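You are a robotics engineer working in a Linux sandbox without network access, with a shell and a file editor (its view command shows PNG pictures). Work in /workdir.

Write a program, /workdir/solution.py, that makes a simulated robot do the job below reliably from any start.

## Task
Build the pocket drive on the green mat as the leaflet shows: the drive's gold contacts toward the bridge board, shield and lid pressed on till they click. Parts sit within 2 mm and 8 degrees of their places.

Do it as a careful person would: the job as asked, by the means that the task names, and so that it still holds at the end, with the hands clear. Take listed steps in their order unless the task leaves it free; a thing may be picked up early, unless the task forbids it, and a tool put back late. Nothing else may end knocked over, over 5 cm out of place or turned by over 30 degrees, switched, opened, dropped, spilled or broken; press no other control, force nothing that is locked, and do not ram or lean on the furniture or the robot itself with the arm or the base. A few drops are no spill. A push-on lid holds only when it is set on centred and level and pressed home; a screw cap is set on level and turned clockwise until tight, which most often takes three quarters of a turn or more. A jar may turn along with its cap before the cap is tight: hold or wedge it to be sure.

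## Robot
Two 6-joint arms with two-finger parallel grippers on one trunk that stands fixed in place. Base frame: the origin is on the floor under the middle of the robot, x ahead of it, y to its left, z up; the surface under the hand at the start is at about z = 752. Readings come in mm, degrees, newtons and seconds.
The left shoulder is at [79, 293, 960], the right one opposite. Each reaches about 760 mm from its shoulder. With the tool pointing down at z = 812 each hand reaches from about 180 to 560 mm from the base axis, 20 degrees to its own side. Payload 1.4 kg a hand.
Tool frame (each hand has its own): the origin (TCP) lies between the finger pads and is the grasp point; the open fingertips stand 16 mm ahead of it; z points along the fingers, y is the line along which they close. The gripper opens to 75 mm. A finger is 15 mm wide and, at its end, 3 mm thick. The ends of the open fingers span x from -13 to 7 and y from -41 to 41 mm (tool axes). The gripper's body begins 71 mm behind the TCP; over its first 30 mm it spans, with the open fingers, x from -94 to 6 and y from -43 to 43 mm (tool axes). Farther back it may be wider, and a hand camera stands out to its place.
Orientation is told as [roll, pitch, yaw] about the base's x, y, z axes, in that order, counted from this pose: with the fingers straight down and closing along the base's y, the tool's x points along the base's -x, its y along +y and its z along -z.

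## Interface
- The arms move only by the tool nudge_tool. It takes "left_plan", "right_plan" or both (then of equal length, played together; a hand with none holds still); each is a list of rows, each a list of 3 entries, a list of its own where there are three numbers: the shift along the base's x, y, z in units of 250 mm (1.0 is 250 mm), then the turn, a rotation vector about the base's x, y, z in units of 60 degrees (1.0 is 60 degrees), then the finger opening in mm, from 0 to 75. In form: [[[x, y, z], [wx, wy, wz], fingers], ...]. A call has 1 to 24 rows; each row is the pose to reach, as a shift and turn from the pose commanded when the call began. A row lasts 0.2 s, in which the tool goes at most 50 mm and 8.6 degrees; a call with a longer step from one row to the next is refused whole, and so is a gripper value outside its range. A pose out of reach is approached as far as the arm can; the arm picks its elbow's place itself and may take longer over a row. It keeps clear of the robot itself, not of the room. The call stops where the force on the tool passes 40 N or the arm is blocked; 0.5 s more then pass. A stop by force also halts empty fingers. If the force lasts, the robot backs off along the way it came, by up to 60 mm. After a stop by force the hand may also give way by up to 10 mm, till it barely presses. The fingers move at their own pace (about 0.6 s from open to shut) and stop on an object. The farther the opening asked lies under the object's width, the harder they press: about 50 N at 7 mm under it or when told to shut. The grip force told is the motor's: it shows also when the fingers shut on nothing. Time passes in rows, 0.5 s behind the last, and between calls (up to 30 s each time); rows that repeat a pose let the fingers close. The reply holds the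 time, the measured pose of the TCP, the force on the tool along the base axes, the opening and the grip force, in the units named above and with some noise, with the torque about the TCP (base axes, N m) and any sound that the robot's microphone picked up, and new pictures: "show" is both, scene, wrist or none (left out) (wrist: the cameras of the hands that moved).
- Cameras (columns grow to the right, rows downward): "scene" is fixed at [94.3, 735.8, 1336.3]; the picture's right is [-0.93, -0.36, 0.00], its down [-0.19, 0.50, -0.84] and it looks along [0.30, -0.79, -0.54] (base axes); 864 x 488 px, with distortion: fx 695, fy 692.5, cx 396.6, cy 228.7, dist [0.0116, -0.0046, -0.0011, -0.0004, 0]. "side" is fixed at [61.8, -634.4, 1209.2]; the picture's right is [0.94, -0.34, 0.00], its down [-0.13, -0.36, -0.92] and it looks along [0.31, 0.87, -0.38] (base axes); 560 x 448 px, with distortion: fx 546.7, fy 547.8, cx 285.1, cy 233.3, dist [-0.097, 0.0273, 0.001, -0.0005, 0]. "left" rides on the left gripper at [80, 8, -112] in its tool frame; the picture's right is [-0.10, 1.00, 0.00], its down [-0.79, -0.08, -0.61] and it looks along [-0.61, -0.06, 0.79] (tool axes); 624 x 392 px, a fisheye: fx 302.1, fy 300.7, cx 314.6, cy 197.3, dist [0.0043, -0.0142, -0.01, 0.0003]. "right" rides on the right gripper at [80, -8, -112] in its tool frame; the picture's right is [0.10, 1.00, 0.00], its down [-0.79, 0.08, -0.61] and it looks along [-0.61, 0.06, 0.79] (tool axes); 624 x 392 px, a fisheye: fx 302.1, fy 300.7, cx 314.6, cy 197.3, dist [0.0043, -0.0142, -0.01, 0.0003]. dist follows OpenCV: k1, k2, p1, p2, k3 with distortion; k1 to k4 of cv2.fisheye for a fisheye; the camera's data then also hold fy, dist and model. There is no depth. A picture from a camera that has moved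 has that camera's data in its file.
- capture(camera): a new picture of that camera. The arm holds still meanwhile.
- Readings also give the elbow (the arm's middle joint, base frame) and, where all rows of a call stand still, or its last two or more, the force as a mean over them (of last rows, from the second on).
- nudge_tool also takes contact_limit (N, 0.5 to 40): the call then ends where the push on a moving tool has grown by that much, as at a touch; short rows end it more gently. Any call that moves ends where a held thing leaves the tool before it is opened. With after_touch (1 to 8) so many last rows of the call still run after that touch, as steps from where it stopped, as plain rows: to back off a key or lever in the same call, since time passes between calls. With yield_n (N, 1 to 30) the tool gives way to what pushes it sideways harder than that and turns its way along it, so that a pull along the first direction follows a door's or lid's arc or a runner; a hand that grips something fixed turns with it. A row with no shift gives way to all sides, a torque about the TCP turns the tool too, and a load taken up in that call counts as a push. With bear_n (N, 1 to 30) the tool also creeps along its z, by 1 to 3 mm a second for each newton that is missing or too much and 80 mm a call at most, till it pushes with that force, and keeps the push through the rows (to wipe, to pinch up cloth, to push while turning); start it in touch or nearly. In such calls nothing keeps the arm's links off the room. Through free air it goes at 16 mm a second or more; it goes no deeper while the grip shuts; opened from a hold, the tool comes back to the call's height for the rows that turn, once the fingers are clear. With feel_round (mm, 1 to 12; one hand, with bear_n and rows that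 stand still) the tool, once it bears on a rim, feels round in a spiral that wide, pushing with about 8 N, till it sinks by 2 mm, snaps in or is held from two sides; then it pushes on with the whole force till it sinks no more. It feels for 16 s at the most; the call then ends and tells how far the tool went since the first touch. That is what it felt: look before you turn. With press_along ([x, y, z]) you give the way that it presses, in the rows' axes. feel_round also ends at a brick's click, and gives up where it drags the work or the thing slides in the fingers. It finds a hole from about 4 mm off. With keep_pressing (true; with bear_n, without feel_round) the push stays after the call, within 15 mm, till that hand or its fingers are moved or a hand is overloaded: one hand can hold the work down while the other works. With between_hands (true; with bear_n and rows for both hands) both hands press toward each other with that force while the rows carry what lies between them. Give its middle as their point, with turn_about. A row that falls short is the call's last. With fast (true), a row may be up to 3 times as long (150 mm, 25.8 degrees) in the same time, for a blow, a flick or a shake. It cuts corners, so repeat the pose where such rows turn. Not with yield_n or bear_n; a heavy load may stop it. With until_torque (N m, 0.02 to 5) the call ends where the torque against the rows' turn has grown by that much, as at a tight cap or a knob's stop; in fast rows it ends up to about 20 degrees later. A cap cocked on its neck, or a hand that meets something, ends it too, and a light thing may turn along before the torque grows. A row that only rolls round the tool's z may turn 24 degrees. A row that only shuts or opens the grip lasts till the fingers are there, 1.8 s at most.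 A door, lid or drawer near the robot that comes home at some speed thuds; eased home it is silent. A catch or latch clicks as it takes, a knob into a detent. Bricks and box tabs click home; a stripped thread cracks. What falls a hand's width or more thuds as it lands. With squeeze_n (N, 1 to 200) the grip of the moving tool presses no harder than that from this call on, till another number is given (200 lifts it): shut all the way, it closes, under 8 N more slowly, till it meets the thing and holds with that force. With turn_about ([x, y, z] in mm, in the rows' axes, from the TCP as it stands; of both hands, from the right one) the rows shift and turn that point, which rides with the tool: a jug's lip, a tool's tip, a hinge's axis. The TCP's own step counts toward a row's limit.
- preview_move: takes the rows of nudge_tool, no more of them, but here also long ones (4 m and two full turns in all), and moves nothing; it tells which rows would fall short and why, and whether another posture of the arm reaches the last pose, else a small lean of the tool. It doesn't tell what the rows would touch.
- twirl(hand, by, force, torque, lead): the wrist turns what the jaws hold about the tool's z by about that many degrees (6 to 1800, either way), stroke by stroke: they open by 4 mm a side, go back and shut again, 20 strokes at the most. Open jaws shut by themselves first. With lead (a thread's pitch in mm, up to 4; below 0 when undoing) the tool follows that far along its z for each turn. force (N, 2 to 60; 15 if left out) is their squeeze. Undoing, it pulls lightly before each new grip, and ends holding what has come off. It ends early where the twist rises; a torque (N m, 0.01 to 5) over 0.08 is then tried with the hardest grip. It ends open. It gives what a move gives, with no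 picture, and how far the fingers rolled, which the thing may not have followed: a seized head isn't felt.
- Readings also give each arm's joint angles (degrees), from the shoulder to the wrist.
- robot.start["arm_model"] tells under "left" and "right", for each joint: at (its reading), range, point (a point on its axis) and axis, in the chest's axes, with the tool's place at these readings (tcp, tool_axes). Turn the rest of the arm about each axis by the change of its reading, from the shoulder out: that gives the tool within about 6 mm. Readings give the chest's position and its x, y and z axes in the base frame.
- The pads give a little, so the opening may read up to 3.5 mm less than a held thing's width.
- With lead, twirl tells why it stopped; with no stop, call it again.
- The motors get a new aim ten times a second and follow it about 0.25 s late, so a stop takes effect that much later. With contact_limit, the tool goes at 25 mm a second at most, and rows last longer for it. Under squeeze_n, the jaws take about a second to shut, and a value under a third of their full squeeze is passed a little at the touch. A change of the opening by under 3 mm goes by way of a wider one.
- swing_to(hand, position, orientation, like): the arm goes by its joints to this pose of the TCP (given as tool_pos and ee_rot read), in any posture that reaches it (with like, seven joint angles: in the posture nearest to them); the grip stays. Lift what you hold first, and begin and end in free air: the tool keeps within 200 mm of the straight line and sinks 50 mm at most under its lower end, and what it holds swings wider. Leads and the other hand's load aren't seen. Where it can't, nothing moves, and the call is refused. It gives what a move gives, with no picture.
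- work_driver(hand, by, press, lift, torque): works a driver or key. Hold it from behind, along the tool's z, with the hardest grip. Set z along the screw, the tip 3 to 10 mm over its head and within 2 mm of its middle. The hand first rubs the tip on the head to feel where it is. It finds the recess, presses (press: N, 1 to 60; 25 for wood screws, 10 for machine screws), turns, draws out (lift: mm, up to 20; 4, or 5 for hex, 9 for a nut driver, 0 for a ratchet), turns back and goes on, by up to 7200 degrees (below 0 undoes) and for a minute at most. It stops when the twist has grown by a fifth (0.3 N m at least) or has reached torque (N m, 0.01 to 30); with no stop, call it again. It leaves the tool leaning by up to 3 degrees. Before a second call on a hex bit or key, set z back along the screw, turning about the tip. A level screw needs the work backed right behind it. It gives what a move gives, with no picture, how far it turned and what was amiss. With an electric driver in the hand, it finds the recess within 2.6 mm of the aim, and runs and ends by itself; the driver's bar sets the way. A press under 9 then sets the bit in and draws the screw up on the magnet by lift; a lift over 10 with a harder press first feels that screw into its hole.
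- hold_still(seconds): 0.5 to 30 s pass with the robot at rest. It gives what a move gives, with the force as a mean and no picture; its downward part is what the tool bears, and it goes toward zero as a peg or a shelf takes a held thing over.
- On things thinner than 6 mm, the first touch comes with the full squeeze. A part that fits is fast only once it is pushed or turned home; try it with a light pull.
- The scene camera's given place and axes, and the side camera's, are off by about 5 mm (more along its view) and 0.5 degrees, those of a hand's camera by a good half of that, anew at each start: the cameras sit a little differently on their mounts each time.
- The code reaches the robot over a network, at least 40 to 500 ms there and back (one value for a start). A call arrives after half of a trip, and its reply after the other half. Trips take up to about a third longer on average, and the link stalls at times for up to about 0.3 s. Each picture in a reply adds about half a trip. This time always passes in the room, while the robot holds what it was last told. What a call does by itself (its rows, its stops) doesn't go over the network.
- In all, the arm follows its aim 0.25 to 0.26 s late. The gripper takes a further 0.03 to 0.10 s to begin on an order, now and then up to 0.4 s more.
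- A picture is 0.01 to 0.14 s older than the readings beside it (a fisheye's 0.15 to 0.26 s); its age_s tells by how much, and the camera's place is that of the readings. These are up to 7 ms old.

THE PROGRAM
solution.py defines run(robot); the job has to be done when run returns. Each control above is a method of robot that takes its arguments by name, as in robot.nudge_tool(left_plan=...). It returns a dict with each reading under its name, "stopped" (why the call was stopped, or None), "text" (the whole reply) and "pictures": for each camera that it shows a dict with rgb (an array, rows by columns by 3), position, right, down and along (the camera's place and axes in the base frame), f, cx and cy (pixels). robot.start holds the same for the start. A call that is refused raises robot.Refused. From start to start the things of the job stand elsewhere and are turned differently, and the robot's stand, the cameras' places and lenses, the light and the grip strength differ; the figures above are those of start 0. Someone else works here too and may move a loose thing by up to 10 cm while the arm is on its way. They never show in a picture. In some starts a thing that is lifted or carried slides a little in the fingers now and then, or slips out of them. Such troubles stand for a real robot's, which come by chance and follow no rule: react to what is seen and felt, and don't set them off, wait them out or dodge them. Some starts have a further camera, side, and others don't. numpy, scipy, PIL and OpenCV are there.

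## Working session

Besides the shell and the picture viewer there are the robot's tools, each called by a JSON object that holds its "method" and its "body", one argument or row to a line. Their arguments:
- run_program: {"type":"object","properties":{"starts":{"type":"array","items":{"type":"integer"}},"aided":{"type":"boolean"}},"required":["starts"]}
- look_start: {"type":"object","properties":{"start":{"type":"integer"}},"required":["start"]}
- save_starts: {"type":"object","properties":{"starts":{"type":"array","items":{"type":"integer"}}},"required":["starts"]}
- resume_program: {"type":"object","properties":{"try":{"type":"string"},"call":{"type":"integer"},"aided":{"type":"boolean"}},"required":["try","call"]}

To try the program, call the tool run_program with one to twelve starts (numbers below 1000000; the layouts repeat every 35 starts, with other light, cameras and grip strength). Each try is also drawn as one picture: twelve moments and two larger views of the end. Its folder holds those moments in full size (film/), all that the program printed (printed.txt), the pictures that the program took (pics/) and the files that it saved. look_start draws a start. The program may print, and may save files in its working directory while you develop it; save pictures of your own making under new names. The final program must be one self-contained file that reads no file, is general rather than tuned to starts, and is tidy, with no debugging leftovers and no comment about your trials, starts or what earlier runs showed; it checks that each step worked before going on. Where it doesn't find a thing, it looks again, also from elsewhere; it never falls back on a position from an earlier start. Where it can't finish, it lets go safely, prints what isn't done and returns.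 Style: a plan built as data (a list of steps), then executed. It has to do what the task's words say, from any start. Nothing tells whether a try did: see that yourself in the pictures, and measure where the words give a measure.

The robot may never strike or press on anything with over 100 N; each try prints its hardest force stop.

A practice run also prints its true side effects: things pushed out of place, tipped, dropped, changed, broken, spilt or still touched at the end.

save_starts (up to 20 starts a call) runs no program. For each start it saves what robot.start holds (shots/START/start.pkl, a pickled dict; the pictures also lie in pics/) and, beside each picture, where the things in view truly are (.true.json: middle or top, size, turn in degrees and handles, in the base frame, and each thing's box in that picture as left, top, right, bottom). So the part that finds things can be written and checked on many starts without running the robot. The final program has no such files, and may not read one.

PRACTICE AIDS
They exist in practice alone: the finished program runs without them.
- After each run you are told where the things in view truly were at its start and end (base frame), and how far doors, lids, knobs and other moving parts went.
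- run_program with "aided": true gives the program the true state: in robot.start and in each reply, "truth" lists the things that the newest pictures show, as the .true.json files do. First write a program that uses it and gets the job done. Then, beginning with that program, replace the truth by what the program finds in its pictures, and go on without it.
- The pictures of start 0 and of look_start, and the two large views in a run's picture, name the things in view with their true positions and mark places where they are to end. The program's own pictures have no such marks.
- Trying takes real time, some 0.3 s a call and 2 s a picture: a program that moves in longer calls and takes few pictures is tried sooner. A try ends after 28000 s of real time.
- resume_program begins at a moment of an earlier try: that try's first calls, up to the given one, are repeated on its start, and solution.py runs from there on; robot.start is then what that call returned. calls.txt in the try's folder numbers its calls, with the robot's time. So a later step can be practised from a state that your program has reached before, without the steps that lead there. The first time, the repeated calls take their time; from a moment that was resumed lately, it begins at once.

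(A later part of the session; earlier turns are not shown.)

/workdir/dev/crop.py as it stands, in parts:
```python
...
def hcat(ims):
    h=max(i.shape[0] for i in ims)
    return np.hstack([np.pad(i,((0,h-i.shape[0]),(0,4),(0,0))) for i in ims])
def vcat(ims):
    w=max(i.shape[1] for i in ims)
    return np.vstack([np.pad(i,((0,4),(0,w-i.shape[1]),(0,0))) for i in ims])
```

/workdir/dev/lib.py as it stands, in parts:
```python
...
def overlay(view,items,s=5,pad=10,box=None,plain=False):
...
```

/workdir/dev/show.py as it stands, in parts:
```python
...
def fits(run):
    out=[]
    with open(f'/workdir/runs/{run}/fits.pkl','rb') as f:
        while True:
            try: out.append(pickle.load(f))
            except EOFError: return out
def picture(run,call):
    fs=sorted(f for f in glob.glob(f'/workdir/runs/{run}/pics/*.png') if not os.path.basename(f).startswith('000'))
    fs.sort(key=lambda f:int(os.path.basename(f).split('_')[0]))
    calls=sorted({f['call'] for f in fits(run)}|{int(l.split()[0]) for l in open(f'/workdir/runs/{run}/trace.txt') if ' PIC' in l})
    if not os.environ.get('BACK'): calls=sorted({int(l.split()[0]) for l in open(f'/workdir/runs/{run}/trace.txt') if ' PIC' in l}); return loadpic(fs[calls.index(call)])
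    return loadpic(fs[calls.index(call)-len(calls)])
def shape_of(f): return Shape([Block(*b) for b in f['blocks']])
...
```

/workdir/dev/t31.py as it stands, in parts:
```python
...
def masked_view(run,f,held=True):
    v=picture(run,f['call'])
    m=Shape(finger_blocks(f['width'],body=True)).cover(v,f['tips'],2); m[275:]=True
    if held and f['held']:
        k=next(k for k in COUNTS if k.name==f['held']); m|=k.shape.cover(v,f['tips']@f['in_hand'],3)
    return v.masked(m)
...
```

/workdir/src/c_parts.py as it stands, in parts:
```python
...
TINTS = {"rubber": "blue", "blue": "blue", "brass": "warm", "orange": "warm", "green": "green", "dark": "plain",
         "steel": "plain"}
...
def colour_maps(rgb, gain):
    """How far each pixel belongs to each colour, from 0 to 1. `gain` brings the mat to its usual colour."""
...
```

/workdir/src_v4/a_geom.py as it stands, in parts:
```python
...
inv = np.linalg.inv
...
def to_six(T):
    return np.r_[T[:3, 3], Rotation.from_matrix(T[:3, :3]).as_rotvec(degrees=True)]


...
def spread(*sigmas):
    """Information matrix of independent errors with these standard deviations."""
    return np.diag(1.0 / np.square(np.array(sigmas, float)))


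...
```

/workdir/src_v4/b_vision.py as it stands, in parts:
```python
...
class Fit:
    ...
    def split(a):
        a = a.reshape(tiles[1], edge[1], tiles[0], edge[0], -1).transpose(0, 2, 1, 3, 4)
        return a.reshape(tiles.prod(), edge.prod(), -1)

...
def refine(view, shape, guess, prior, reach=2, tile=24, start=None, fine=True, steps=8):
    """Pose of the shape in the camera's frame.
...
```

```bash
cd /workdir; cat src/c_parts.py; cat src/d_arm.py
```

```text
# ---------------------------------------------------------------- the parts (origin: middle of the foot, +x: board end)

TABLE = 752.0
ON_REST = TABLE + 14.0
FLOOR = 2.3
POCKETS = [flat(24.0, 23.0, FLOOR, 0), flat(-46.0, 23.0, FLOOR, 90),
           flat(-46.0, -23.0, FLOOR, 180), flat(24.0, -23.0, FLOOR, 270)]


def decal(name, outline, height):
    return Block(name, outline, height + 0.01, height + 0.01)


def case_blocks():
    outline = rect(-55, 55, -32, 32, 3.2)
    blocks = [Block("grey floor", outline, 0, FLOOR),
              Block("grey rim", outline, FLOOR, 5.9, hole=rect(-53.2, 53.2, -30.2, 30.2, 1.4))]
    for s in (1, -1):
        fences = [rect(x0, x1, s * 15.0, s * 15.8) for x0, x1 in ((-53.2, -38.0), (16.0, 32.0))]
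        fences += [rect(x, x + 0.8, s * 15.8, s * 30.2) for x in (-38.8, 16.0, 31.2)]
        blocks += [Block("grey fence", fence, FLOOR, 4.2) for fence in fences]
        blocks += [Block("grey boss", disc(42.35, s * 19.5, 2.7), FLOOR, 4.2),
                   Block("grey pin", disc(42.35, s * 19.5, 1.25), 4.2, 8.3),
                   Block("grey post", disc(50.7, s * 27.7, 2.15), FLOOR, 11.5, top=disc(50.7, s * 27.7, 1.5))]
    return blocks


def finger_blocks(opening, body=False):
    """Both fingers in the hand's frame: origin between their ends, z up along them, x away from the camera."""
    levels = [(1.3, -5.3, 4.8, 0, 2.3), (2.3, -5.9, 6.7, 0, 2.7), (26.5, -4.8, 26.9, 0.6, 7.5), (59.3, -5.1, 49, 2.1, 20.7)]
    levels += [(88, -6, 70, 0, 36)] * body
    blocks = []
    for s in (1, -1):
        cuts = [np.array([(back, inner / 2 + min(outer, 3)), (front, outer), (front, inner), (back, inner / 2)])
                for _, front, back, inner, outer in levels]
        cuts = [((cut + (0, opening / 2)) * (1, s))[::s] for cut in cuts]
        blocks += [Block("finger", cuts[i], levels[i][0], levels[i + 1][0], top=cuts[i + 1])
                   for i in range(len(cuts) - 1)]
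    return blocks + [Block("finger body", rect(-8, 110, -75, 75), 85, 88)] * body


@dataclass
class Hold:
    """A hand pose in a part's frame and the width between the fingers there.

    Only a `firm` hold serves for fitting. The hand may lean by `pitch`, and its fingertips may then sink by `sink`.
    """
    pose: np.ndarray
    width: float
    cost: float = 0.0
    firm: bool = True
    pitch: float = 40.0
    sink: float = 0.0


@dataclass(eq=False)
class Kind:
    """A sort of part, or one of the wrong ways in which such a part may lie (`sort` is that part, `up` its top side).

    `half` is half its length and width, and its height. `marks` are the (colour, weight, x0, x1, y0, y1) that give it
    away from above, at height `face`. `misfit` is the most that a fit of its shape may leave unexplained. `turns` are
    the rotations that tip it past its balance, toward upright.
    """
    name: str
    shape: Shape
    half: tuple
    face: float
    marks: list
    holds: list
    misfit: float = 0.48
    period: int = 360
    sort: "Kind" = None
    up: tuple = (0, 0, 1)
    turns: list = ()

    def __post_init__(self):
        self.sort = self.sort or self

    @property
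    def big(self):
        return bool(self.half[0] > 30)

    @property
    def radius(self):
        return math.hypot(*self.half[:2])


def border(colour, weight, x, y, gap=3, width=4):
    """Marks on a frame round a part."""
    return [(colour, weight / 4, *box) for s in (1, -1) for box in (
        (-x, x, s * (y + gap), s * (y + gap + width)), (s * (x + gap), s * (x + gap + width), -y, y))]


def across(height, width):
    return [Hold(flat(0, 0, height, yaw), width) for yaw in (0, 180)]


def loose_holds(half, toward):
    """Holds across a small part, off its middle toward the walls that the fingers have to meet."""
    x, y = 3.5 * np.asarray(toward[:2])
    return [Hold(flat(x * (yaw % 180 == 0), y * (yaw % 180 != 0), half[2] / 2 - 1, yaw), 2 * half[yaw % 180 == 0],
                 cost=2.0, firm=False, pitch=48.0, sink=max(0.0, half[2] / 2 - 3.5)) for yaw in (0, 90, 180, 270)]


def lying(kind, blocks, turn, walls=(0, 0, 0)):
    """The part made of these blocks, tipped over by a rotation of quarter turns. `walls` tells where it is closed then."""
    R = rot(turn).round()
    boxes = [np.sort(np.array([(*b.outline.min(0), b.z0), (*b.outline.max(0), b.z1)]) @ R.T, 0) for b in blocks]
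    low, high = np.min(boxes, (0, 1)), np.max(boxes, (0, 1))
    boxes = np.array(boxes) - (*(low + high)[:2] / 2, low[2])
    shape = Shape([Block(f"{b.name.split()[0]} {box[1, 2]:.0f}", rect(*box[:, 0], *box[:, 1]), *box[:, 2])
                   for b, box in zip(blocks, boxes)])
    half, weight_at = tuple((high - low) / (2, 2, 1)), np.average(boxes.mean(1), 0, np.ptp(boxes, axis=1).prod(1))
    turns = []
    for way in np.array([(1, 0, 0), (-1, 0, 0), (0, 1, 0), (0, -1, 0)]):
        if -way @ R[:, 2] > R[2, 2] and way @ walls >= 0:
            edge = ((shape.points[shape.points[:, 2] < 0.1] - weight_at) @ way).max()
            turns.append(np.clip(math.degrees(math.atan2(edge, weight_at[2])) + 16, 62, 80) * np.cross((0, 0, 1), way))
    return Kind(kind.name, shape, half, kind.face, kind.marks, loose_holds(half, walls), kind.misfit,
                sort=kind, up=tuple(R[:, 2]), turns=turns)


def on_three_corners(roof, lean=48.0):
    """A bumper that has toppled from lying roof up, and stands on its free corners like a pyramid."""
    stance = pose(turn=(0, -lean, 0)) @ flat(0, 0, -roof.half[2] / 2, -45)
    heights = carry(stance, roof.shape.points)[:, 2]
    holds = [Hold(flat(0, 0, 2.3, yaw), 17.8, cost=2.0, firm=False, pitch=32.0, sink=0.5) for yaw in range(0, 360, 60)]
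    return dataclasses.replace(roof, shape=Shape(roof.shape.blocks, moved(stance, (0, 0, -heights.min()))), holds=holds,
                               half=(9.0, 9.0, np.ptp(heights)), up=tuple(stance[:3, :3] @ roof.up),
                               turns=[rot((0, 0, yaw)) @ (0, lean, 0) for yaw in (0, 120, 240)])


CASE = Kind("case", Shape(case_blocks()), (55, 32, 12), 5,
            [("pale", 1.0, -52, 52, -29, 29), *border("pale", -1.0, 55, 32), ("blue", -1.0, -52, 52, -29, 29)],
            across(1.5, 64) + [Hold(flat(x, 0, 2.9, yaw), 1.8, cost=12.0) for x in (54.1, -54.1) for yaw in (90, 270)])
BOARD = Kind("bridge board", Shape([
    Block("green plate", rect(-9, 9, -23, 23), 0, 2.0),
    Block("steel socket", rect(-2.45, 10.25, -13.9, -1.75), 2.0, 8.9),
    Block("black chip", rect(-5.8, 5.5, 2.7, 13.6), 2.0, 4.0),
    Block("cream strip", rect(-9.15, -7.05, -13.1, 12.95), 2.0, 3.4),
    decal("hole left", disc(0, 19.5, 1.95), 2.0), decal("hole right", disc(0, -19.5, 1.95), 2.0)]), (10, 23, 8.9), 4,
    [("green", 0.2, -8, 8, 16, 22), ("green", 0.2, -8, 8, -22, -17), ("pale", 0.4, 0, 8, -12, -4),
     ("dark", 0.2, -3, 3, 5, 11), ("pale", 0.2, -9, -7, -12, 12), *border("pale", -2.0, 10, 23, 5)],
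    [Hold(flat(3.9, -7.8, 4.8 if yaw % 180 else 5.4, yaw), 12.7 if yaw % 180 else 12.15) for yaw in (0, 90, 180, 270)],
    misfit=0.54)
SHIELD = Kind("chip shield", Shape([Block("brass can", rect(-7.1, 7.1, -7.1, 7.1, 1.4), 0, 6.4)]), (7.1, 7.1, 6.4), 5,
              [("warm", 1.0, -5, 5, -5, 5), *border("warm", -3.0, 7, 7, 6)],
              [Hold(flat(0, 0, 2.6, yaw), 14.2) for yaw in (0, 90, 180, 270)], misfit=0.56, period=90)
BUMPER = Kind("bumper", Shape([
    Block("rubber floor", rect(-6.5, 6.5, -6.5, 6.5), 0, 2.8),
    Block("rubber wall", rect(4.45, 6.5, -6.5, 6.5), 2.8, 11.8),
    Block("rubber wall", rect(-6.5, 4.45, 4.45, 6.5), 2.8, 11.8)]), (6.5, 6.5, 11.8), 5,
    [("blue", 1.0, -4, 4, -4, 4), *border("blue", -3.0, 7, 7, 9)],
    [Hold(flat(x, y, 6.6, yaw), 2.05, cost, pitch=8) for x, y, yaw, cost in (
        (5.5, -3.8, 270, 0.0), (-3.8, 5.5, 180, 0.0), (5.5, -7.8, 90, 1.2), (-7.8, 5.5, 0, 1.2))]
    + loose_holds((6.5, 6.5, 11.8), (1, 1)), misfit=0.56)
DRIVE = Kind("drive", Shape([
    Block("steel body", rect(-39, 39, -26.85, 26.85, 1.6), 0, 7.9),
    decal("paper label", rect(-35.4, 17.9, -24, 24), 7.9), decal("blue band", rect(17.9, 27.1, -24, 24), 7.9),
    decal("gold contacts", rect(33.8, 38.9, -18.75, 18.75), 7.9)]), (39, 27, 7.9), 7.9,
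    [("pale", 0.5, -33, 15, -22, 22), ("blue", 0.5, 20, 25, -22, 22), ("warm", 0.25, 35, 38, -17, 17),
     ("blue", -1.0, -33, 15, -22, 22), *border("pale", -0.3, 39, 27)],
    across(2.8, 53.7))
LID = Kind("lid", Shape([
    Block("dark shell", rect(-55, 55, -31.8, 31.8, 2.8), 0, 11.8, top=rect(-54.7, 54.7, -31.5, 31.5, 2.8)),
    decal("orange stripe", rect(41.75, 50.85, -28, 28), 11.8)]), (55, 32, 11.8), 11.8,
    [("dark", 0.5, -52, 38, -29, 29), ("warm", 0.6, 44, 49, -26, 26), ("warm", -1.0, -52, 38, -29, 29),
     *border("dark", -0.2, 55, 32, 8)],
    across(4.0, 63.6))

ROUND_STRIPE = flat(92.6, 0, 0, 180)
INSIDE = Shape([decal("floor", rect(-50, 50, -27, 27), FLOOR)])
HOLLOW_CAN = [Block("brass roof", rect(-7.1, 7.1, -7.1, 7.1), 5.6, 6.4)] + [
    Block("brass wall", rect(-7.1, 7.1, 6.3, 7.1), 0, 5.6).at(flat(0, 0, 0, yaw)) for yaw in (0, 90, 180, 270)]

# The ways in which a part that fell may come to lie.
FLIPPED_SHIELD = lying(SHIELD, HOLLOW_CAN, (0, 180, 0))
ROOFED_BUMPER = lying(BUMPER, BUMPER.shape.blocks, np.array([1, 1, 0]) * 180 / math.sqrt(2), (1, 1, 0))
LIES = {CASE: [CASE], DRIVE: [DRIVE], LID: [LID],
        BOARD: [BOARD] + [lying(BOARD, BOARD.shape.blocks[:4], (0, angle, 0)) for angle in (90, 180)],
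        SHIELD: [SHIELD, lying(SHIELD, HOLLOW_CAN, (0, 90, 0)), FLIPPED_SHIELD],
        BUMPER: [BUMPER] + [lying(BUMPER, BUMPER.shape.blocks, np.array([1, 1, -1]) * angle / math.sqrt(3), (1, 1, 0))
                            for angle in (120, -120)] + [ROOFED_BUMPER, on_three_corners(ROOFED_BUMPER)]}

# Where each sort of part may sit in the case, and how far above its seat it first meets what guides it.
SEATS = {BOARD: [flat(42.35, 0, 4.2)], SHIELD: [flat(42.2, 8.15, 6.2, yaw) for yaw in (0, 90, 180, 270)],
         BUMPER: POCKETS, DRIVE: [flat(-11.0, 0, 5.1)], LID: [flat(0, 0, 5.9)]}
ENTRY = {BOARD: 4.4, SHIELD: 2.0, BUMPER: 1.9, DRIVE: 9.0, LID: 8.0}
COUNTS = {CASE: 1, LID: 1, DRIVE: 1, BOARD: 1, SHIELD: 1, BUMPER: 4}
# The black board on which the bridge board, shield and drive come: its place in the bridge board's frame, its half size.
TRAY = (flat(0, 20, TABLE - ON_REST), (52, 95, 4))
ON_TRAY = {DRIVE: flat(0, 70, 0), BOARD: flat(0, 0, 0), SHIELD: flat(0, -50, 0)}

TINTS = {"rubber": "blue", "blue": "blue", "brass": "warm", "orange": "warm", "green": "green", "dark": "plain",
         "steel": "plain"}
LOOKALIKES = {BUMPER: ("rubber", "blue"), SHIELD: ("brass", "gold", "orange")}


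def colour_maps(rgb, gain):
    """How far each pixel belongs to each colour, from 0 to 1. `gain` brings the mat to its usual colour."""
    r, g, b = np.moveaxis(rgb.astype(np.float32) * gain, -1, 0)
    burnt = np.clip((rgb.min(-1) - 190.0) / 40, 0, 1)

    def ramp(value, low, high):
        return np.clip((value - low) / (high - low), 0, 1)

    maps = {"green": ramp((g - np.maximum(r, b)) / (g + 8), 0.08, 0.18) * (1 - burnt),
            "blue": ramp((b - g) / (b + 8), 0.10, 0.20) * ramp((b - r) / (b + 8), 0.25, 0.4),
            "warm": ramp((r - b) / (r + 15), 0.28, 0.45) * ramp(r / (g + 1), 0.9, 1.0)}
    neutral = np.clip(1 - sum(maps.values()), 0, 1)
    light = ramp((r + g + b) / 3, 75, 110)
    return {**maps, "plain": neutral, "pale": neutral * light, "dark": neutral * (1 - light)}


def mat_gain(rgb):
    """Channel gains that undo a camera's exposure and colour cast, judged by the mat; None if little of it shows."""
    pixels = rgb[::4, ::4].reshape(-1, 3).astype(np.float32)
    r, g, b = pixels.T
    mat = pixels[(g > 1.22 * r) & (g > 1.08 * b) & (g > 35)]
    return np.array([70, 122, 88], np.float32) / np.median(mat, 0) if len(mat) > 0.04 * len(pixels) else None


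def without_stripes(values, length):
    """A colour map without what runs on along x for so many cells, such as the edge of a neighbouring mat."""
    stripes = cv2.morphologyEx((values > 0.3).astype(np.uint8), cv2.MORPH_OPEN, np.ones((length, 1), np.uint8), borderValue=0)
    return values * (1 - cv2.dilate(stripes, np.ones((3, 3), np.uint8)))


class Plot:
    """A grid over the table."""

    def __init__(self, x0, x1, y0, y1, step):
        self.step, self.corner = step, np.array([x0, y0], float)
        self.xy = np.dstack(np.meshgrid(np.arange(x0, x1, step), np.arange(y0, y1, step), indexing="ij")).astype(float)

    def paint(self, view, camera, height, gain, slant=65):
        """Colour maps of a picture laid onto the grid at that height, and which cells the picture shows."""
        points = np.dstack([self.xy, np.full(self.xy.shape[:2], height)])
        local = carry(inv(camera), points)
        pixels = view.project(local).astype(np.float32)
        shown = view.inside(pixels, 4) & (local[..., 2] > 0)
        shown &= camera[2, 3] - height > math.cos(math.radians(slant)) * norm(local, axis=-1)
        if view.hidden is not None:
            shown &= cv2.remap(view.hidden.astype(np.uint8), pixels, None, cv2.INTER_NEAREST) == 0
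        maps = colour_maps(cv2.remap(view.rgb, pixels, None, cv2.INTER_LINEAR), gain)
        return {name: (values * shown).astype(np.float32) for name, values in maps.items()}, shown

    def search(self, maps, kind, count, alone=True):
        """The likeliest (score, x, y, yaw) of a kind of part; unless it lies `alone`, pale things may be next to it."""
        margin = int(80 / self.step)
        if kind is BUMPER:
            maps = {"blue": without_stripes(maps["blue"], int(20 / self.step) * 2 + 1)}
        padded = {name: np.pad(cv2.blur(values, (2, 2)) if kind.big else values, margin) for name, values in maps.items()}
        rows, columns = self.xy.shape[:2]
        best, best_yaw = np.full((rows, columns), -9.0, np.float32), np.zeros((rows, columns))
        spots = []
        for colour, weight, x0, x1, y0, y1 in kind.marks:
            if not alone and kind is not CASE and colour == "pale" and weight < 0:
                continue
            pitch = 13 if kind.big else 4
            xs, ys = (np.linspace(a, b, int(abs(b - a) / pitch + 1.6)) if abs(b - a) > 0.4 * pitch else [(a + b) / 2]
                      for a, b in ((x0, x1), (y0, y1)))
            spots += [(colour, weight / (len(xs) * len(ys)), x, y) for x in xs for y in ys]
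        for yaw in np.arange(0, {CASE: 180, BUMPER: 1, SHIELD: 1}.get(kind, 360), 7.5 if kind.big else 15):
            score = np.zeros((rows, columns), np.float32)
            cells = np.round(carry(flat(0, 0, 0, yaw), [(x, y, 0) for _, _, x, y in spots]) / self.step).astype(int)
            for (colour, weight, _, _), (i, j, _) in zip(spots, cells + margin):
                score += np.float32(weight) * padded[colour][i:i + rows, j:j + columns]
            best_yaw[score > best] = yaw
            best = np.maximum(best, score)
        found, best = [], cv2.GaussianBlur(best, (0, 0), 0.6 if kind.big else 1.0)
        for _ in range(count):
< truncated lines 275-297 >
...7, 0.01]]).ravel()
WRIST_SAG = 0.9
MID_JOINTS = np.array([30.0, 35.0, 100.0, 45.0, 90.0, 0.0])
# The posture in which the readings tell the fingertips' place best.
HOME_JOINTS = np.array([3.0, 30.0, 100.0, 50.0, 90.0, 3.0])


class Trouble(Exception):
    """A step did not go as it should. Its weight tells how much of the patience it uses up."""
    weight = 1


class OutOfReach(Trouble):
    pass


class NotFound(Trouble):
    weight = 6


def turn_about(axis, degrees):
    """Rotation matrices about one axis, for any number of angles."""
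    angle, (i, j) = np.radians(degrees), ((1, 2), (2, 0), (0, 1))[axis]
    turn = np.zeros((*np.shape(angle), 3, 3))
    turn[..., axis, axis] = 1
    turn[..., i, i] = turn[..., j, j] = np.cos(angle)
    turn[..., j, i], turn[..., i, j] = np.sin(angle), -np.sin(angle)
    return turn


def between(start, end, share):
    """A pose on the straight way from one pose to another."""
    turn = Rotation.from_matrix(end[:3, :3] @ start[:3, :3].T).as_rotvec(degrees=True)
    return pose(start[:3, 3] + share * (end[:3, 3] - start[:3, 3]), rot(share * turn) @ start[:3, :3])


def apart(a, b):
    """Distance and angle between two poses."""
    return norm(a[:3, 3] - b[:3, 3]), norm(to_six(inv(a) @ b)[3:])


def off_beam(hands):
    return (hands[..., 0, :3] @ BEAM_GUARD[:, :3].T + hands[..., 0, 3:] - BEAM_GUARD[:, 3]).min(-1)


class Arm:
    """An arm, its camera and its gripper. `read` and `aim` are hand poses as the motors have them; `hand` is true."""

    def __init__(self, robot, name):
        self.robot, self.name, self.side = robot, name, 1 if name == "left" else -1
        self.base = np.array(robot.start["chest position"]).round() + (60, 300 * self.side, 0)
        self.home = pose(self.forward(HOME_JOINTS)[:3, 3])
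        self.errors = np.zeros(len(ERROR_SIGMAS))
        self.errors[BASE] = (0, 0, 0, 0.25 * self.side, -0.6, 0)
        self.note(robot.start)
        self.aim, self.lag, self.lessons, self.opening = self.read, np.zeros(6), 0, 75.0
        self.mount = inv(self.read) @ View(robot.start["pictures"][name]).told
        self.tips = inv(self.mount)
        self.held, self.held_width, self.dropped_at, self.snapped, self.shortfalls = None, 0.0, None, False, []

    def note(self, reply):
        turn = Rotation.from_euler("xyz", reply[f"{self.name}_ee_rot"], degrees=True).as_matrix()
        self.read = pose(reply[f"{self.name}_tool_pos"], turn) @ flat(0, 0, -16)
        self.joints = self.inverse(self.read)
        self.width, self.force = reply[f"{self.name}_gripper_width"], np.array(reply[f"{self.name}_force"])
        self.reply = reply

    def forward(self, joints):
        """Hand poses for any number of sets of joint angles."""
        q = np.moveaxis(joints, -1, 0)
        swing, pitch = turn_about(2, -self.side * q[0]), q[1] + q[2] + q[3]
        angles, links = np.radians(np.stack([q[1], q[1] + q[2] - CRANK, pitch], -1)), (UPPER_ARM, FOREARM, WRIST_LINK)
        hands = np.zeros((*np.shape(pitch), 4, 4))
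        turn = hands[..., :3, :3] = (swing @ turn_about(1, pitch - 180) @ turn_about(0, self.side * (q[4] - 90))
                                     @ turn_about(2, self.side * q[5]))
        out, up = (SHOULDER + np.sin(angles) @ links)[..., None], (np.cos(angles) @ links)[..., None]
        hands[..., :3, 3], hands[..., 3, 3] = self.base + swing[..., 0] * out + swing[..., 2] * up - turn @ WRIST, 1
        return hands

    def inverse(self, hands):
        """Joint angles for any number of hand poses. Out of reach, the elbow's angle comes out too small."""
        turn = hands[..., :3, :3]
        x, y, z = np.moveaxis(hands[..., :3, 3] + turn @ WRIST - self.base, -1, 0)
        swing = np.arctan2(y, x)
        c, s = np.cos(swing)[..., None], np.sin(swing)[..., None]
        out, sideways = c * turn[..., 0, :] + s * turn[..., 1, :], c * turn[..., 1, :] - s * turn[..., 0, :]
        pitch = np.arctan2(out[..., 2], turn[..., 2, 2]) + np.pi
        reach, z = np.hypot(x, y) - SHOULDER - WRIST_LINK * np.sin(pitch), z - WRIST_LINK * np.cos(pitch)
        bend = np.arccos(np.clip((reach ** 2 + z ** 2 - UPPER_ARM ** 2 - FOREARM ** 2) / (2 * UPPER_ARM * FOREARM), -1, 1))
        lift = np.arctan2(reach, z) - np.arctan2(FOREARM * np.sin(bend), UPPER_ARM + FOREARM * np.cos(bend))
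        elbow = bend + math.radians(CRANK)
        return np.degrees(np.stack([-self.side * swing, lift, elbow, pitch - lift - elbow,
                                    np.pi / 2 - self.side * np.arcsin(np.clip(sideways[..., 2], -1, 1)),
                                    self.side * np.arctan2(sideways[..., 0], sideways[..., 1])], -1))

    @staticmethod
    def _slack(joints, errors):
        load = (joints - MID_JOINTS) / 60
        load[..., 3] = np.sin(np.radians(joints[..., 1:4].sum(-1)))
        return errors[ZERO] + errors[PLAY] + load * (errors[SAG] + (0, 0, 0, WRIST_SAG, 0, 0))

    def error_covariance(self):
        mix = np.eye(len(ERROR_SIGMAS))
        mix[BASE, ZERO][:3] = (self.home - self.forward(HOME_JOINTS + np.eye(6)))[:, :3, 3].T
        return mix @ np.diag(ERROR_SIGMAS ** 2) @ mix.T

    def _footing(self, errors):
        return self.home @ from_six(errors[BASE]) @ inv(self.home)

    def camera_at(self, joints, errors):
        frame = self._footing(errors) @ self.forward(joints + self._slack(joints, errors))
        return frame @ self.mount @ from_six(errors[MOUNT])

    @property
    def camera(self):
        return self.camera_at(self.joints, self.errors)

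    @property
    def hand(self):
        return self.camera @ self.tips

    def joints_for(self, hands):
        to_tips = self.mount @ from_six(self.errors[MOUNT]) @ self.tips
        true = self.inverse(inv(self._footing(self.errors)) @ hands @ inv(to_tips))
        return true - self._slack(true - self._slack(true, self.errors), self.errors)

    def room(self, hands):
        """How far true hand poses are from the arm's limits, in about degrees; below 0 they cannot be reached."""
        joints = self.joints_for(hands)
        return np.minimum(np.minimum(joints - LIMITS[:, 0], LIMITS[:, 1] - joints).min(-1), off_beam(self.forward(joints)))

    def command_for(self, hand):
        """The aim at which the hand, on its way down, comes to rest in this true pose."""
        frame = self.forward(self.joints_for(hand))
        return pose(frame[:3, 3] - self.lag[:3], rot(-self.lag[3:]) @ frame[:3, :3])

    def miss(self):
        return np.r_[self.read[:3, 3] - self.aim[:3, 3], to_six(self.read @ inv(self.aim))[3:]]

    def line(self, start, end, rows=1, stride=40.0):
        distance, angle = apart(start, end)
        rows = max(rows, int(distance / stride) + 1, int(angle / 7) + 1)
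        return [between(start, end, (i + 1) / rows) for i in range(rows)]

    def arc(self, start, end):
        """A way that swings round the shoulder and turns each wrist joint evenly, so that none meets its limit."""
        ends = self.inverse(np.array([start, end]))
        wrists = [carry(T, WRIST) - self.base for T in (start, end)]
        count = 12 + int(np.abs(ends[1] - ends[0]).max())
        way, least = [], [min(10.0, off_beam(T)) for T in (start, end)]
        for share in np.linspace(0, 1, count):
            frame = self.forward(ends[0] + share * (ends[1] - ends[0]))
            wrist = carry(frame, WRIST) - self.base
            wrist[:2] *= np.interp(share, (0, 1), [norm(w[:2]) for w in wrists]) / norm(wrist[:2])
            frame[:2, 3] = (self.base + wrist - frame[:3, :3] @ WRIST)[:2]
            frame[2, 3] = np.interp(share, (0, 1), (start[2, 3], end[2, 3]))
            frame[0, 3] += max(0.0, np.interp(share, (0, 1), least) - off_beam(frame))
            while self.inverse(frame)[3] > LIMITS[3, 1] - 3 and frame[2, 3] > min(start[2, 3], end[2, 3]) + 3:
                frame[2, 3] -= 3
            way.append(frame)
        kept = [start]
        for this, following in zip(way[1:], way[2:]):
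            distance, angle = apart(kept[-1], following)
            if distance > 42 or angle > 8:
                kept.append(this)
        return kept[1:] + [end]

    def drawn_in(self, aim):
        """The aim, as much nearer to the shoulder as it takes not to stretch the arm, which would upset its force sense."""
        inward = self.base[:2] - carry(aim, WRIST)[:2]
        for _ in range(60):
            if self.inverse(moved(aim, self.lag[:3]))[2] >= LEAST_ELBOW:
                break
            aim = moved(aim, (*inward / norm(inward), 0))
        return aim

    def rows(self, aims, openings):
        start = self.aim @ TOOL
        return [[((tool[:3, 3] - start[:3, 3]) / 250).tolist(), (to_six(tool @ inv(start))[3:] / 60).tolist(), float(gap)]
                for tool, gap in zip((aim @ TOOL for aim in aims), openings)]

    def play(self, aims, opening=None, look=False, **options):
        """Sends the hand through these aims, with one opening for all or one each. Tells whether all were played."""
        openings = list(np.broadcast_to(self.opening if opening is None else opening, len(aims)))
        aims, openings = list(map(self.drawn_in, aims + aims[-1:] * look)), openings + openings[-1:] * look
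        while aims:
            count = len(aims) if len(aims) <= 24 else min(24, len(aims) - 4)
            show = {"show": "wrist"} if look and count == len(aims) else {}
            before = self.hand[:3, 3]
            reply = self.robot.nudge_tool(**{f"{self.name}_plan": self.rows(aims[:count], openings[:count])},
                                          **show, **options)
            self.note(reply)
            for sound in re.findall(r"\b(snap|click|pop)", " ".join(re.findall(r"heard.*", reply["text"]))):
                self.snapped = sound != "pop"
            if "left the tool" in (reply["stopped"] or ""):
                back = before - self.hand[:3, 3]
                self.dropped_at = self.hand[:3, 3] + back * min(0.5, 50 / (norm(back) + 1))
            trace_call(self, aims[count - 1], reply)
            self.aim, self.opening = aims[count - 1], openings[count - 1]
            if reply["stopped"] or "out of reach" in reply["text"]:
                self.aim, self.lag, self.lessons = self.read, np.zeros(6), 0
                return False
            aims, openings = aims[count:], openings[count:]
        return True

    def must_play(self, aims, opening=None, look=False, **options):
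        if not self.play(aims, opening, look, **options):
            if self.reply["stopped"]:
                raise Trouble(f"the {self.name} arm stopped: {self.reply['stopped']}")
            self.shortfalls.append(aims[-1])
            raise OutOfReach(f"the {self.name} arm fell short of its aim")
        if self.held is not None and self.opening == 0 and (self.width < EMPTY or abs(self.width - self.held_width) > 1.2):
            raise Trouble(f"the {self.held.kind.name} slipped in the fingers")

    def learn_lag(self, touching=False):
        """Learns from the last way down how far from its aim the hand comes to rest."""
        if touching and self.pressing() > 5.0:
            return
        self.lessons = 1 if not touching and norm((self.miss() - self.lag)[:3]) > 6 else self.lessons + 1
        gain = np.maximum(1 / self.lessons, (0.35, 0.35, 0.25, 0.5, 0.5, 0.5))
        self.lag += gain * (self.miss() - self.lag) * (np.array([1, 1, 0, 0, 0, 1]) if touching else 1)

    def way_down(self, above, goal):
        """A small swing aside, which takes up the play in the joints always the same way, and then briskly down."""
        out = above[:2, 3] - self.base[:2]
        aside = moved(above, np.array([-out[1], out[0], 0]) * self.side * WIND_UP / norm(out))
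        return [aside] * 2 + [above] * 2 + self.line(above, goal, stride=11)

    def way_up(self, height):
        start = moved(self.aim, (0, 0, max(0.0, height - self.aim[2, 3])))
        return start, self.line(self.aim, start, rows=2, stride=25) if start[2, 3] > self.aim[2, 3] + 0.5 else []

    def travel(self, hand, opening=None, clearance=0.0):
        """Goes to a true hand pose and takes a picture. If the arm falls short on the way, it sets out once more."""
        try:
            self._go_over(hand, opening, clearance)
        except OutOfReach:
            self.shortfalls.pop()
            self._go_over(hand, opening, clearance)

    def _go_over(self, hand, opening, clearance):
        goal = self.command_for(hand)
        start, rise = self.way_up(CARRY_HEIGHT + clearance + self.read[2, 3] - self.hand[2, 3])
        hops = [max(8.0, CARRY_HEIGHT + share * clearance - hand[2, 3]) for share in (1, 0.7, 0.4, 0)]
        hop = next((hop for hop in hops if self.room(moved(hand, (0, 0, hop))) > 1), hops[-1])
        down = self.way_down(moved(goal, (0, 0, hop)), goal)
        way = self.arc(start, down[0]) + down[1:]
        self.must_play(rise + way, [self.opening] * len(rise) + [self.opening if opening is None else opening] * len(way), True)
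        self.lessons = min(self.lessons, 1)
        self.learn_lag()

    def drop_to(self, hand, hop, look=True):
        """Comes down to a true hand pose nearby, from `hop` above it."""
        goal = self.command_for(hand)
        start, rise = self.way_up(goal[2, 3] + hop)
        down = self.way_down(moved(goal, (0, 0, hop)), goal)
        over = self.line(start, moved(down[0], (0, 0, start[2, 3] - down[0][2, 3])), stride=25)
        self.must_play(rise + over + self.line(over[-1], down[0], stride=25) + down[2:], look=look)

    def settle(self, hand, hop, tolerance=0.9):
        """Comes down to a true hand pose in free air, and again until the readings show it within the tolerance."""
        for attempt in range(5):
            self.drop_to(hand, hop, look=False)
            if self.pressing() > 3.5:
                raise Trouble(f"the {self.name} hand met something on its way down")
            self.learn_lag()
            off = np.abs(self.hand[:3, 3] - hand[:3, 3]).max()
            if off < tolerance * (1 + attempt / 4):
                return
        if off > 3.0:
            raise Trouble(f"the {self.name} hand does not come to rest where it should")

    def rise(self, height, opening=None, look=False):
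        self.must_play(self.line(self.aim, moved(self.aim, (0, 0, height)), rows=2, stride=20), opening, look)

    def shift(self, down, look=False):
        self.must_play(self.line(self.aim, moved(self.aim, (0, 0, -down)), stride=6), look=look)

    def pressing(self):
        """How many mm the aim lies deeper than the hand would need in free air."""
        return self.miss()[2] - self.lag[2]

    def set_fingers(self, opening, **options):
        self.must_play([self.aim], opening, **options)

    def ease_open(self, opening):
        """Stops pressing before the fingers open, so that the hand does not sink when they do."""
        eased = moved(self.aim, (0, 0, np.clip(self.pressing() + 0.5, 0.0, 25.0)))
        self.play([eased] * 4, [self.opening] * 3 + [opening])
```

```bash
cd /workdir; cat dev/tr.sh; cat dev/sum.py | head -30; grep -n "TROUBLE\|not measured\|=====" runs/026_start47/trace.txt | cut -c1-130 | head -60
```

```text
#!/bin/sh
# tr.sh RUN FROM TO : trace lines of these calls, shortened
awk -v a=${2:-0} -v b=${3:-9999} '$1>=a && $1<=b' /workdir/runs/$1/trace.txt | sed -E 's/ +/ /g; s/\[ /[/g; s/ \]/]/g; s/ q \[[^]]*\]//; s/(lower case half|blue corner |green bridge |brass chip |small bare |ribbed case )/ /' | grep -v -E "${V:-^$}" | cut -c1-${W:-170}
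"""sum.py RUN... : short account of runs: troubles, landings of big parts, and the last truth in the case frame"""
import sys,re,glob,os
from t31 import *
for run in sys.argv[1:]:
  for d in sorted(glob.glob(f'/workdir/runs/{run}*')):
    run=os.path.basename(d); print('==',run)
    for l in open(d+'/trace.txt'):
        if re.search(os.environ.get('P','TROUBLE|drive hover|hooked|slid in|laid|checked drive'),l): print('  ',re.sub(r' +',' ',l.strip()).replace('[ ','[')[:int(os.environ.get('W',130))])
    last={}
    for n,c in calls(run).items():
        tr=c['reply'].get('truth') or []
        if any(t['name']=='lower case half' for t in tr): last=tr
    if last and not os.environ.get('Q'):
        case=next(t for t in last if t['name']=='lower case half'); out=[]
        for t in last:
            if t is not case and math.dist(t['centre'][:2],case['centre'][:2])<62:
                q=carry(inv(flat(*case['centre'],case['yaw'])),t['centre']); out.append(f"{t['name'].split()[-1][:3]} {q[0]:.0f},{q[1]:.0f},{t['centre'][2]-752:.0f} y{wrap(t['yaw']-case['yaw']):.0f} t{t['tilt']}")
        print('   end:',' | '.join(out))
1:0 ===== find the parts
46:10 not measured lid (0.83 0.84 True)
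89:26 ===== stand up parts that fell or sit askew
90:26 ===== bring the case within reach
113:40 ===== bridge board onto its pins
116:41 not measured drive (0.22 1.00 False)
117:41 not measured bridge board (0.70 1.00 True)
118:41 TROUBLE the bridge board is not where it was 
120:42 ===== find the parts
130:42 ===== stand up parts that fell or sit askew
162:47 not measured drive (0.28 0.97 False)
167:47 ===== bring the case within reach
168:47 ===== bridge board onto its pins
202:61 ===== check the bridge board
212:63 ===== shield over the chip
243:74 ===== press the shield till it clicks
252:80 ===== bumper 1 into its pocket
255:81 not measured drive (0.23 0.71 False)
283:91 ===== bumper 2 into its pocket
287:93 not measured drive (0.23 0.98 False)
315:103 ===== bumper 3 into its pocket
335:113 not measured bumper (0.84 1.00 False)
336:113 TROUBLE the bumper is not where it was 
338:114 ===== find the parts
344:114 ===== stand up parts that fell or sit askew
363:120 not measured drive (0.20 1.00 False)
390:125 not measured lid (0.49 0.91 False)
406:126 not measured lid (0.38 0.99 True)
417:127 not measured lid (0.35 1.00 True)
428:127 ===== bring the case within reach
429:127 ===== bridge board onto its pins
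430:127 ===== check the bridge board
440:129 ===== shield over the chip
441:129 ===== press the shield till it clicks
442:129 ===== bumper 1 into its pocket
443:129 ===== bumper 2 into its pocket
444:129 ===== bumper 3 into its pocket
475:141 ===== bumper 4 into its pocket
479:143 not measured lid (0.50 0.95 False)
526:164 ===== check the bumpers
558:167 ===== drive between the bumpers, contacts toward the board
562:169 not measured drive (0.27 1.00 False)
563:169 TROUBLE the drive is not where it was 
565:170 ===== find the parts
569:170 ===== stand up parts that fell or sit askew
592:177 ===== bring the case within reach
593:177 ===== bridge board onto its pins
594:177 ===== check the bridge board
604:179 ===== shield over the chip
605:179 ===== press the shield till it clicks
606:179 ===== bumper 1 into its pocket
607:179 ===== bumper 2 into its pocket
608:179 ===== bumper 3 into its pocket
609:179 ===== bumper 4 into its pocket
610:179 ===== check the bumpers
643:183 ===== drive between the bumpers, contacts toward the board
647:185 not measured drive (0.26 1.00 False)
648:185 TROUBLE the drive is not where it was 
650:186 ===== find the parts
654:186 ===== stand up parts that fell or sit askew
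```

```bash
cd /workdir/dev; cat t31.py; cat show.py; cat ed.py
```

```text
from show import *
def calls(run):
    out={}
    with open(f'/workdir/runs/{run}/calls.pkl','rb') as f:
        while True:
            try: c=pickle.load(f); out[c['call']]=c
            except EOFError: return out
def masked_view(run,f,held=True):
    v=picture(run,f['call'])
    m=Shape(finger_blocks(f['width'],body=True)).cover(v,f['tips'],2); m[275:]=True
    if held and f['held']:
        k=next(k for k in COUNTS if k.name==f['held']); m|=k.shape.cover(v,f['tips']@f['in_hand'],3)
    return v.masked(m)
FITTINGS=Shape(CASE.shape.blocks[2:]); INSIDE=Shape([decal('floor',rect(-50,50,-27,27),FLOOR)])
def evidence(view,T):
    view=view.masked(~INSIDE.cover(view,T))
    fs=[refine(view,FITTINGS,T@flat(0,0,0,a),spread(.7,.7,.7,.3,.3,.5),reach=1,steps=3) for a in (0,180)]
    return fs
if __name__=='__main__':
  for run in ('013_start0','013_start2','013_start31','014_start0','014_start2','014_start31'):
    C=calls(run); n=0
    for f in fits(run):
        if f['tag'] in('measure case','hunt case') and f['T'] is not None and len(f['blocks'])==len(CASE.shape.blocks) and f['misfit']<0.5 and not(run.startswith('013') and f['call']>18):
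            tr=[t for t in C[f['call']]['reply'].get('truth',[]) if t['name']=='lower case half']
            if not tr: continue
            ok=abs(wrap(yaw_of(f['camera']@f['T'])-tr[0]['yaw']))<90
            t=time.time(); fs=evidence(masked_view(run,f),f['T'])
            if not ok: fs=fs[::-1]
            print(run,f['call'],'ok' if ok else 'FLIP',int(norm(f['T'][:3,3])),[x and (round(x.misfit,2),int(x.explained/1000),round(x.seen,2)) for x in fs],round(time.time()-t,2))
from lib import *
def fits(run):
    out=[]
    with open(f'/workdir/runs/{run}/fits.pkl','rb') as f:
        while True:
            try: out.append(pickle.load(f))
            except EOFError: return out
def picture(run,call):
    fs=sorted(f for f in glob.glob(f'/workdir/runs/{run}/pics/*.png') if not os.path.basename(f).startswith('000'))
    fs.sort(key=lambda f:int(os.path.basename(f).split('_')[0]))
    calls=sorted({f['call'] for f in fits(run)}|{int(l.split()[0]) for l in open(f'/workdir/runs/{run}/trace.txt') if ' PIC' in l})
    if not os.environ.get('BACK'): calls=sorted({int(l.split()[0]) for l in open(f'/workdir/runs/{run}/trace.txt') if ' PIC' in l}); return loadpic(fs[calls.index(call)])
    return loadpic(fs[calls.index(call)-len(calls)])
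def shape_of(f): return Shape([Block(*b) for b in f['blocks']])
if __name__=='__main__':
    run=sys.argv[1]; F=fits(run); ims=[]; s=int(os.environ.get('S',3)); box=eval(os.environ.get('BOX','(170,20,460,250)')); cols=int(os.environ.get('C',2))
    for a in sys.argv[2:]:
        plain=a.endswith('p'); c=int(a.rstrip('p')); fs=[f for f in F if f['call']==c]
        v=picture(run,c)
        items=[(shape_of(f),f['T']) for f in fs if f['T'] is not None]
        im=overlay(v,items or [(BUMPER.shape,flat(0,0,100))],s,box=box,plain=plain or not items); cv2.putText(im,a,(5,22),0,.8,(0,255,255),2); ims.append(im)
    cv2.imwrite('/workdir/view/s1.png',vcat([hcat(ims[i:i+cols]) for i in range(0,len(ims),cols)]))
def sub(path, old, new, count=1):
    path='/workdir/src/'+path
    s=open(path).read()
    assert s.count(old)>=1, (path, old)
    assert count!=1 or s.count(old)==1, (path, old, s.count(old))
    open(path,'w').write(s.replace(old,new))
def span(path, start, end, new):
    path='/workdir/src/'+path
    s=open(path).read()
    assert s.count(start)==1, (path,start,s.count(start))
    a=s.index(start); b=s.index(end,a+1) if end else len(s)
    open(path,'w').write(s[:a]+new+s[b:])
```

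```bash
cd /workdir; for r in 026_start47 026_start52 026_start62 026_start45 026_start60; do echo == $r; grep -B4 "TROUBLE" runs/$r/trace.txt | grep -v "^[0-9]*   \. " | cut -c1-150 | head -12; done; sed -n 272,300p src/c_parts.py | head -12; sed -n 1,22p src/d_arm.py
```

```text
== 026_start47
40 move left bridge board [  3.9  -7.8   4.8  -0.   -0.  -90. ] [439.23  78.24 756.18   0.    -0.    59.87] 0.51 True
41 not measured drive (0.22 1.00 False)
41 not measured bridge board (0.70 1.00 True)
41 TROUBLE the bridge board is not where it was 
--
112 move left bumper [-7.8  5.5  6.6  0.   0.   0. ] [ 413.44   -7.59  754.27   -0.      0.   -118.61] 1.86 True
113 not measured bumper (0.84 1.00 False)
113 TROUBLE the bumper is not where it was 
--
167 move left drive [  0.    0.    2.8   0.    0.  180. ] [409.84  33.5  757.06   0.01   0.01  61.5 ] 0.28 True
169 not measured drive (0.27 1.00 False)
169 TROUBLE the drive is not where it was 
== 026_start52
32 move right bridge board [  3.9  -7.8   4.8  -0.   -0.  -90. ] [ 346.13    0.62  756.21   -0.      0.   -179.94] 0.48 True
33 update case [-1.72 -6.66  1.98 -0.33 -0.01 -0.13] 4.74 0.20 0.73
33 not measured bridge board (0.85 1.00 False)
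33 TROUBLE the bridge board is not where it was 
== 026_start62
16 move right bridge board [  3.9   -7.8    5.57  -6.28  -6.28 -89.84] [404.33  66.96 756.21   0.     0.    78.42] 2.11 True
17 update case [-0.17  0.56 -0.84  0.28 -0.25 -0.18] 2.27 0.18 0.75
17 not measured bridge board (0.84 1.00 True)
17 TROUBLE the bridge board is not where it was 
--
165 held drive [2.5  0.07 0.59 0.82 0.45 0.2 ] 0.50 0.90
166 held drive [ 1.6  -0.72  3.97  0.96 -4.81 -0.15] 0.39 0.90
166 TROUBLE the drive does not sit in the fingers as it should 
== 026_start45
28 move right bridge board [  3.9  -7.8   4.8  -0.   -0.  -90. ] [ 523.48 -247.6   756.21   -0.      0.      0.11] 0.48 True
29 update drive [-0.73  0.09  0.74  0.12  0.23 -0.29] 2.87 0.21 0.85
29 not measured bridge board (0.46 1.00 False)
29 TROUBLE the bridge board is not where it was 
== 026_start60
135 ===== drive between the bumpers, contacts toward the board
135 move left drive [ 0.    0.    3.57  0.   -8.    0.  ] [413.88  38.08 757.07   0.01   0.01 -60.26] 4.03 True
136 not measured drive (0.51 0.94 False)
136 TROUBLE the drive is not where it was 
            best = np.maximum(best, score)
        found, best = [], cv2.GaussianBlur(best, (0, 0), 0.6 if kind.big else 1.0)
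        for _ in range(count):
            cell = np.unravel_index(best.argmax(), best.shape)
            found.append((float(best[cell]), *self.xy[cell], best_yaw[cell]))
            best[norm(self.xy - self.xy[cell], axis=-1) < max(14, 0.6 * kind.radius)] = -9
        return found


# ---------------------------------------------------------------- one arm

SHOULDER, UPPER_ARM, FOREARM, CRANK, WRIST_LINK = 20.0, 264.0, 252.24, 13.76, 74.0
WRIST = np.array([44.0, 0.0, 182.3])
TOOL = pose((0, 0, 16), np.diag([-1.0, 1.0, -1.0]))
LIMITS = np.array([[-100, 100], [-25, 118], [36, 170], [-88, 88], [30, 150], [-118, 118]], float)
LEAST_ELBOW = 32.0
# Points of the hand, and the least x at which they keep clear of the beam that carries the arms.
BEAM_GUARD = np.array([[44, 0, 230, 252], [-80, 0, 128, 136], [94, 0, 100, 200]], float)
CARRY_HEIGHT = TABLE + 44.0
WIND_UP = 5.0
EMPTY, PAD_GIVE = 0.35, 0.8

# What the readings may hide: joint zeros, sag that goes with posture, play, camera mount, and the arm's own mount.
ZERO, SAG, PLAY, MOUNT, BASE = (slice(i, i + 6) for i in range(0, 30, 6))
ERROR_SIGMAS = np.array([[0.8, 1.1, 1.0, 3.0, 2.5, 2.5], [0.4, 0.4, 0.4, 0.5, 0.4, 0.15], [0.13, 0.1, 0.07, 0.12, 0.14, 0.1],
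                         [3.0, 3.0, 3.0, 0.4, 0.4, 0.4], [2.5, 3.0, 3.5, 0.6, 0.7, 0.01]]).ravel()
WRIST_SAG = 0.9
MID_JOINTS = np.array([30.0, 35.0, 100.0, 45.0, 90.0, 0.0])
# The posture in which the readings tell the fingertips' place best.
```

```bash
cd /workdir/dev; cat > t80.py <<'EOF'
from t31 import *
ims=[]
for run,c in (('026_start47',41),('026_start47',169),('026_start52',33),('026_start62',17),('026_start45',29),('026_start60',136)):
    F=[f for f in fits(run) if f['call']==c and f['T'] is not None]
    v=picture(run,c)
    f=F[-1]
    im=overlay(v,[(shape_of(f),f['T'])],2,box=(130,20,490,270)); cv2.putText(im,f'{run} {c}',(5,22),0,.8,(0,255,255),2); ims.append(im)
    for f in F:
        fit=refine(masked_view(run,f),shape_of(f),f['T'],spread(.01,.01,.01,.01,.01,.01),reach=1,steps=1)
        print(run,c,f['tag'],round(fit.misfit,2),to_six(inv(f['guess'])@f['T']).round(1),f['gain'].round(2),{k:(np.round(c).astype(int).tolist(),int(a),round(float(colour_maps(np.maximum(c,0),f['gain'])[TINTS[k.split()[0]]]),2)) for k,(c,a) in fit.colours.items() if k.endswith('top') and k.split()[0] in TINTS})
cv2.imwrite('/workdir/view/s1.png',vcat([hcat(ims[i:i+2]) for i in range(0,6,2)]))
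EOF
python t80.py
```

```text
026_start47 41 measure drive 0.22 [  9.5   3.4 -13.5   0.6   1.1  -0.4] [0.54 0.61 0.56] {'blue band top': ([151, 220, 247], 178, 0.0), 'steel body top': ([232, 237, 228], 487, 0.99)}
026_start47 41 measure bridge board 0.69 [-3.3  2.3 -0.4 -0.9 -0.9 -4.9] [0.54 0.61 0.56] {'green plate top': ([163, 183, 158], 1131, 1.0), 'steel socket top': ([189, 203, 181], 265, 0.25)}
026_start47 169 measure drive 0.27 [ 0.1  0.3  0.1 -0.1 -0.6 -0.3] [0.56 0.61 0.58] {'blue band top': ([144, 218, 252], 759, 0.0), 'steel body top': ([214, 213, 208], 2466, 1.0)}
026_start52 33 measure case 0.2 [-1.7 -6.7  2.  -0.3 -0.  -0.1] [0.95 0.96 0.85] {}
026_start52 33 measure bridge board 0.88 [-0.9  4.6  0.5  0.2  0.2  1.5] [0.95 0.96 0.85] {'green plate top': ([65, 85, 74], 1079, 1.0), 'steel socket top': ([46, 84, 67], 251, 0.0)}
026_start62 17 measure case 0.18 [-0.2  0.6 -0.8  0.3 -0.2 -0.2] [1.08 1.15 1.11] {}
026_start62 17 measure bridge board 0.84 [-1.1 -0.3  2.9 -1.6 -0.7  0.9] [1.08 1.15 1.11] {'green plate top': ([90, 107, 91], 937, 0.89), 'steel socket top': ([113, 118, 105], 233, 0.86)}
026_start45 29 measure drive 0.19 [-0.7  0.1  0.7  0.1  0.2 -0.3] [1.06 1.12 1.05] {'blue band top': ([66, 113, 164], 585, 1.0), 'steel body top': ([136, 136, 137], 1545, 1.0)}
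026_start45 29 measure bridge board 0.45 [-0.1  1.2 -2.6 -0.5  0.3  0.8] [1.06 1.12 1.05] {'green plate top': ([58, 62, 58], 1058, 0.22), 'steel socket top': ([169, 172, 170], 248, 1.0)}
026_start60 136 measure drive 0.51 [-2.7 13.6  7.   3.8  5.4  1.4] [1.06 1.16 1.1 ] {'blue band top': ([94, 92, 87], 565, 0.0), 'steel body top': ([55, 61, 64], 2129, 1.0)}
```

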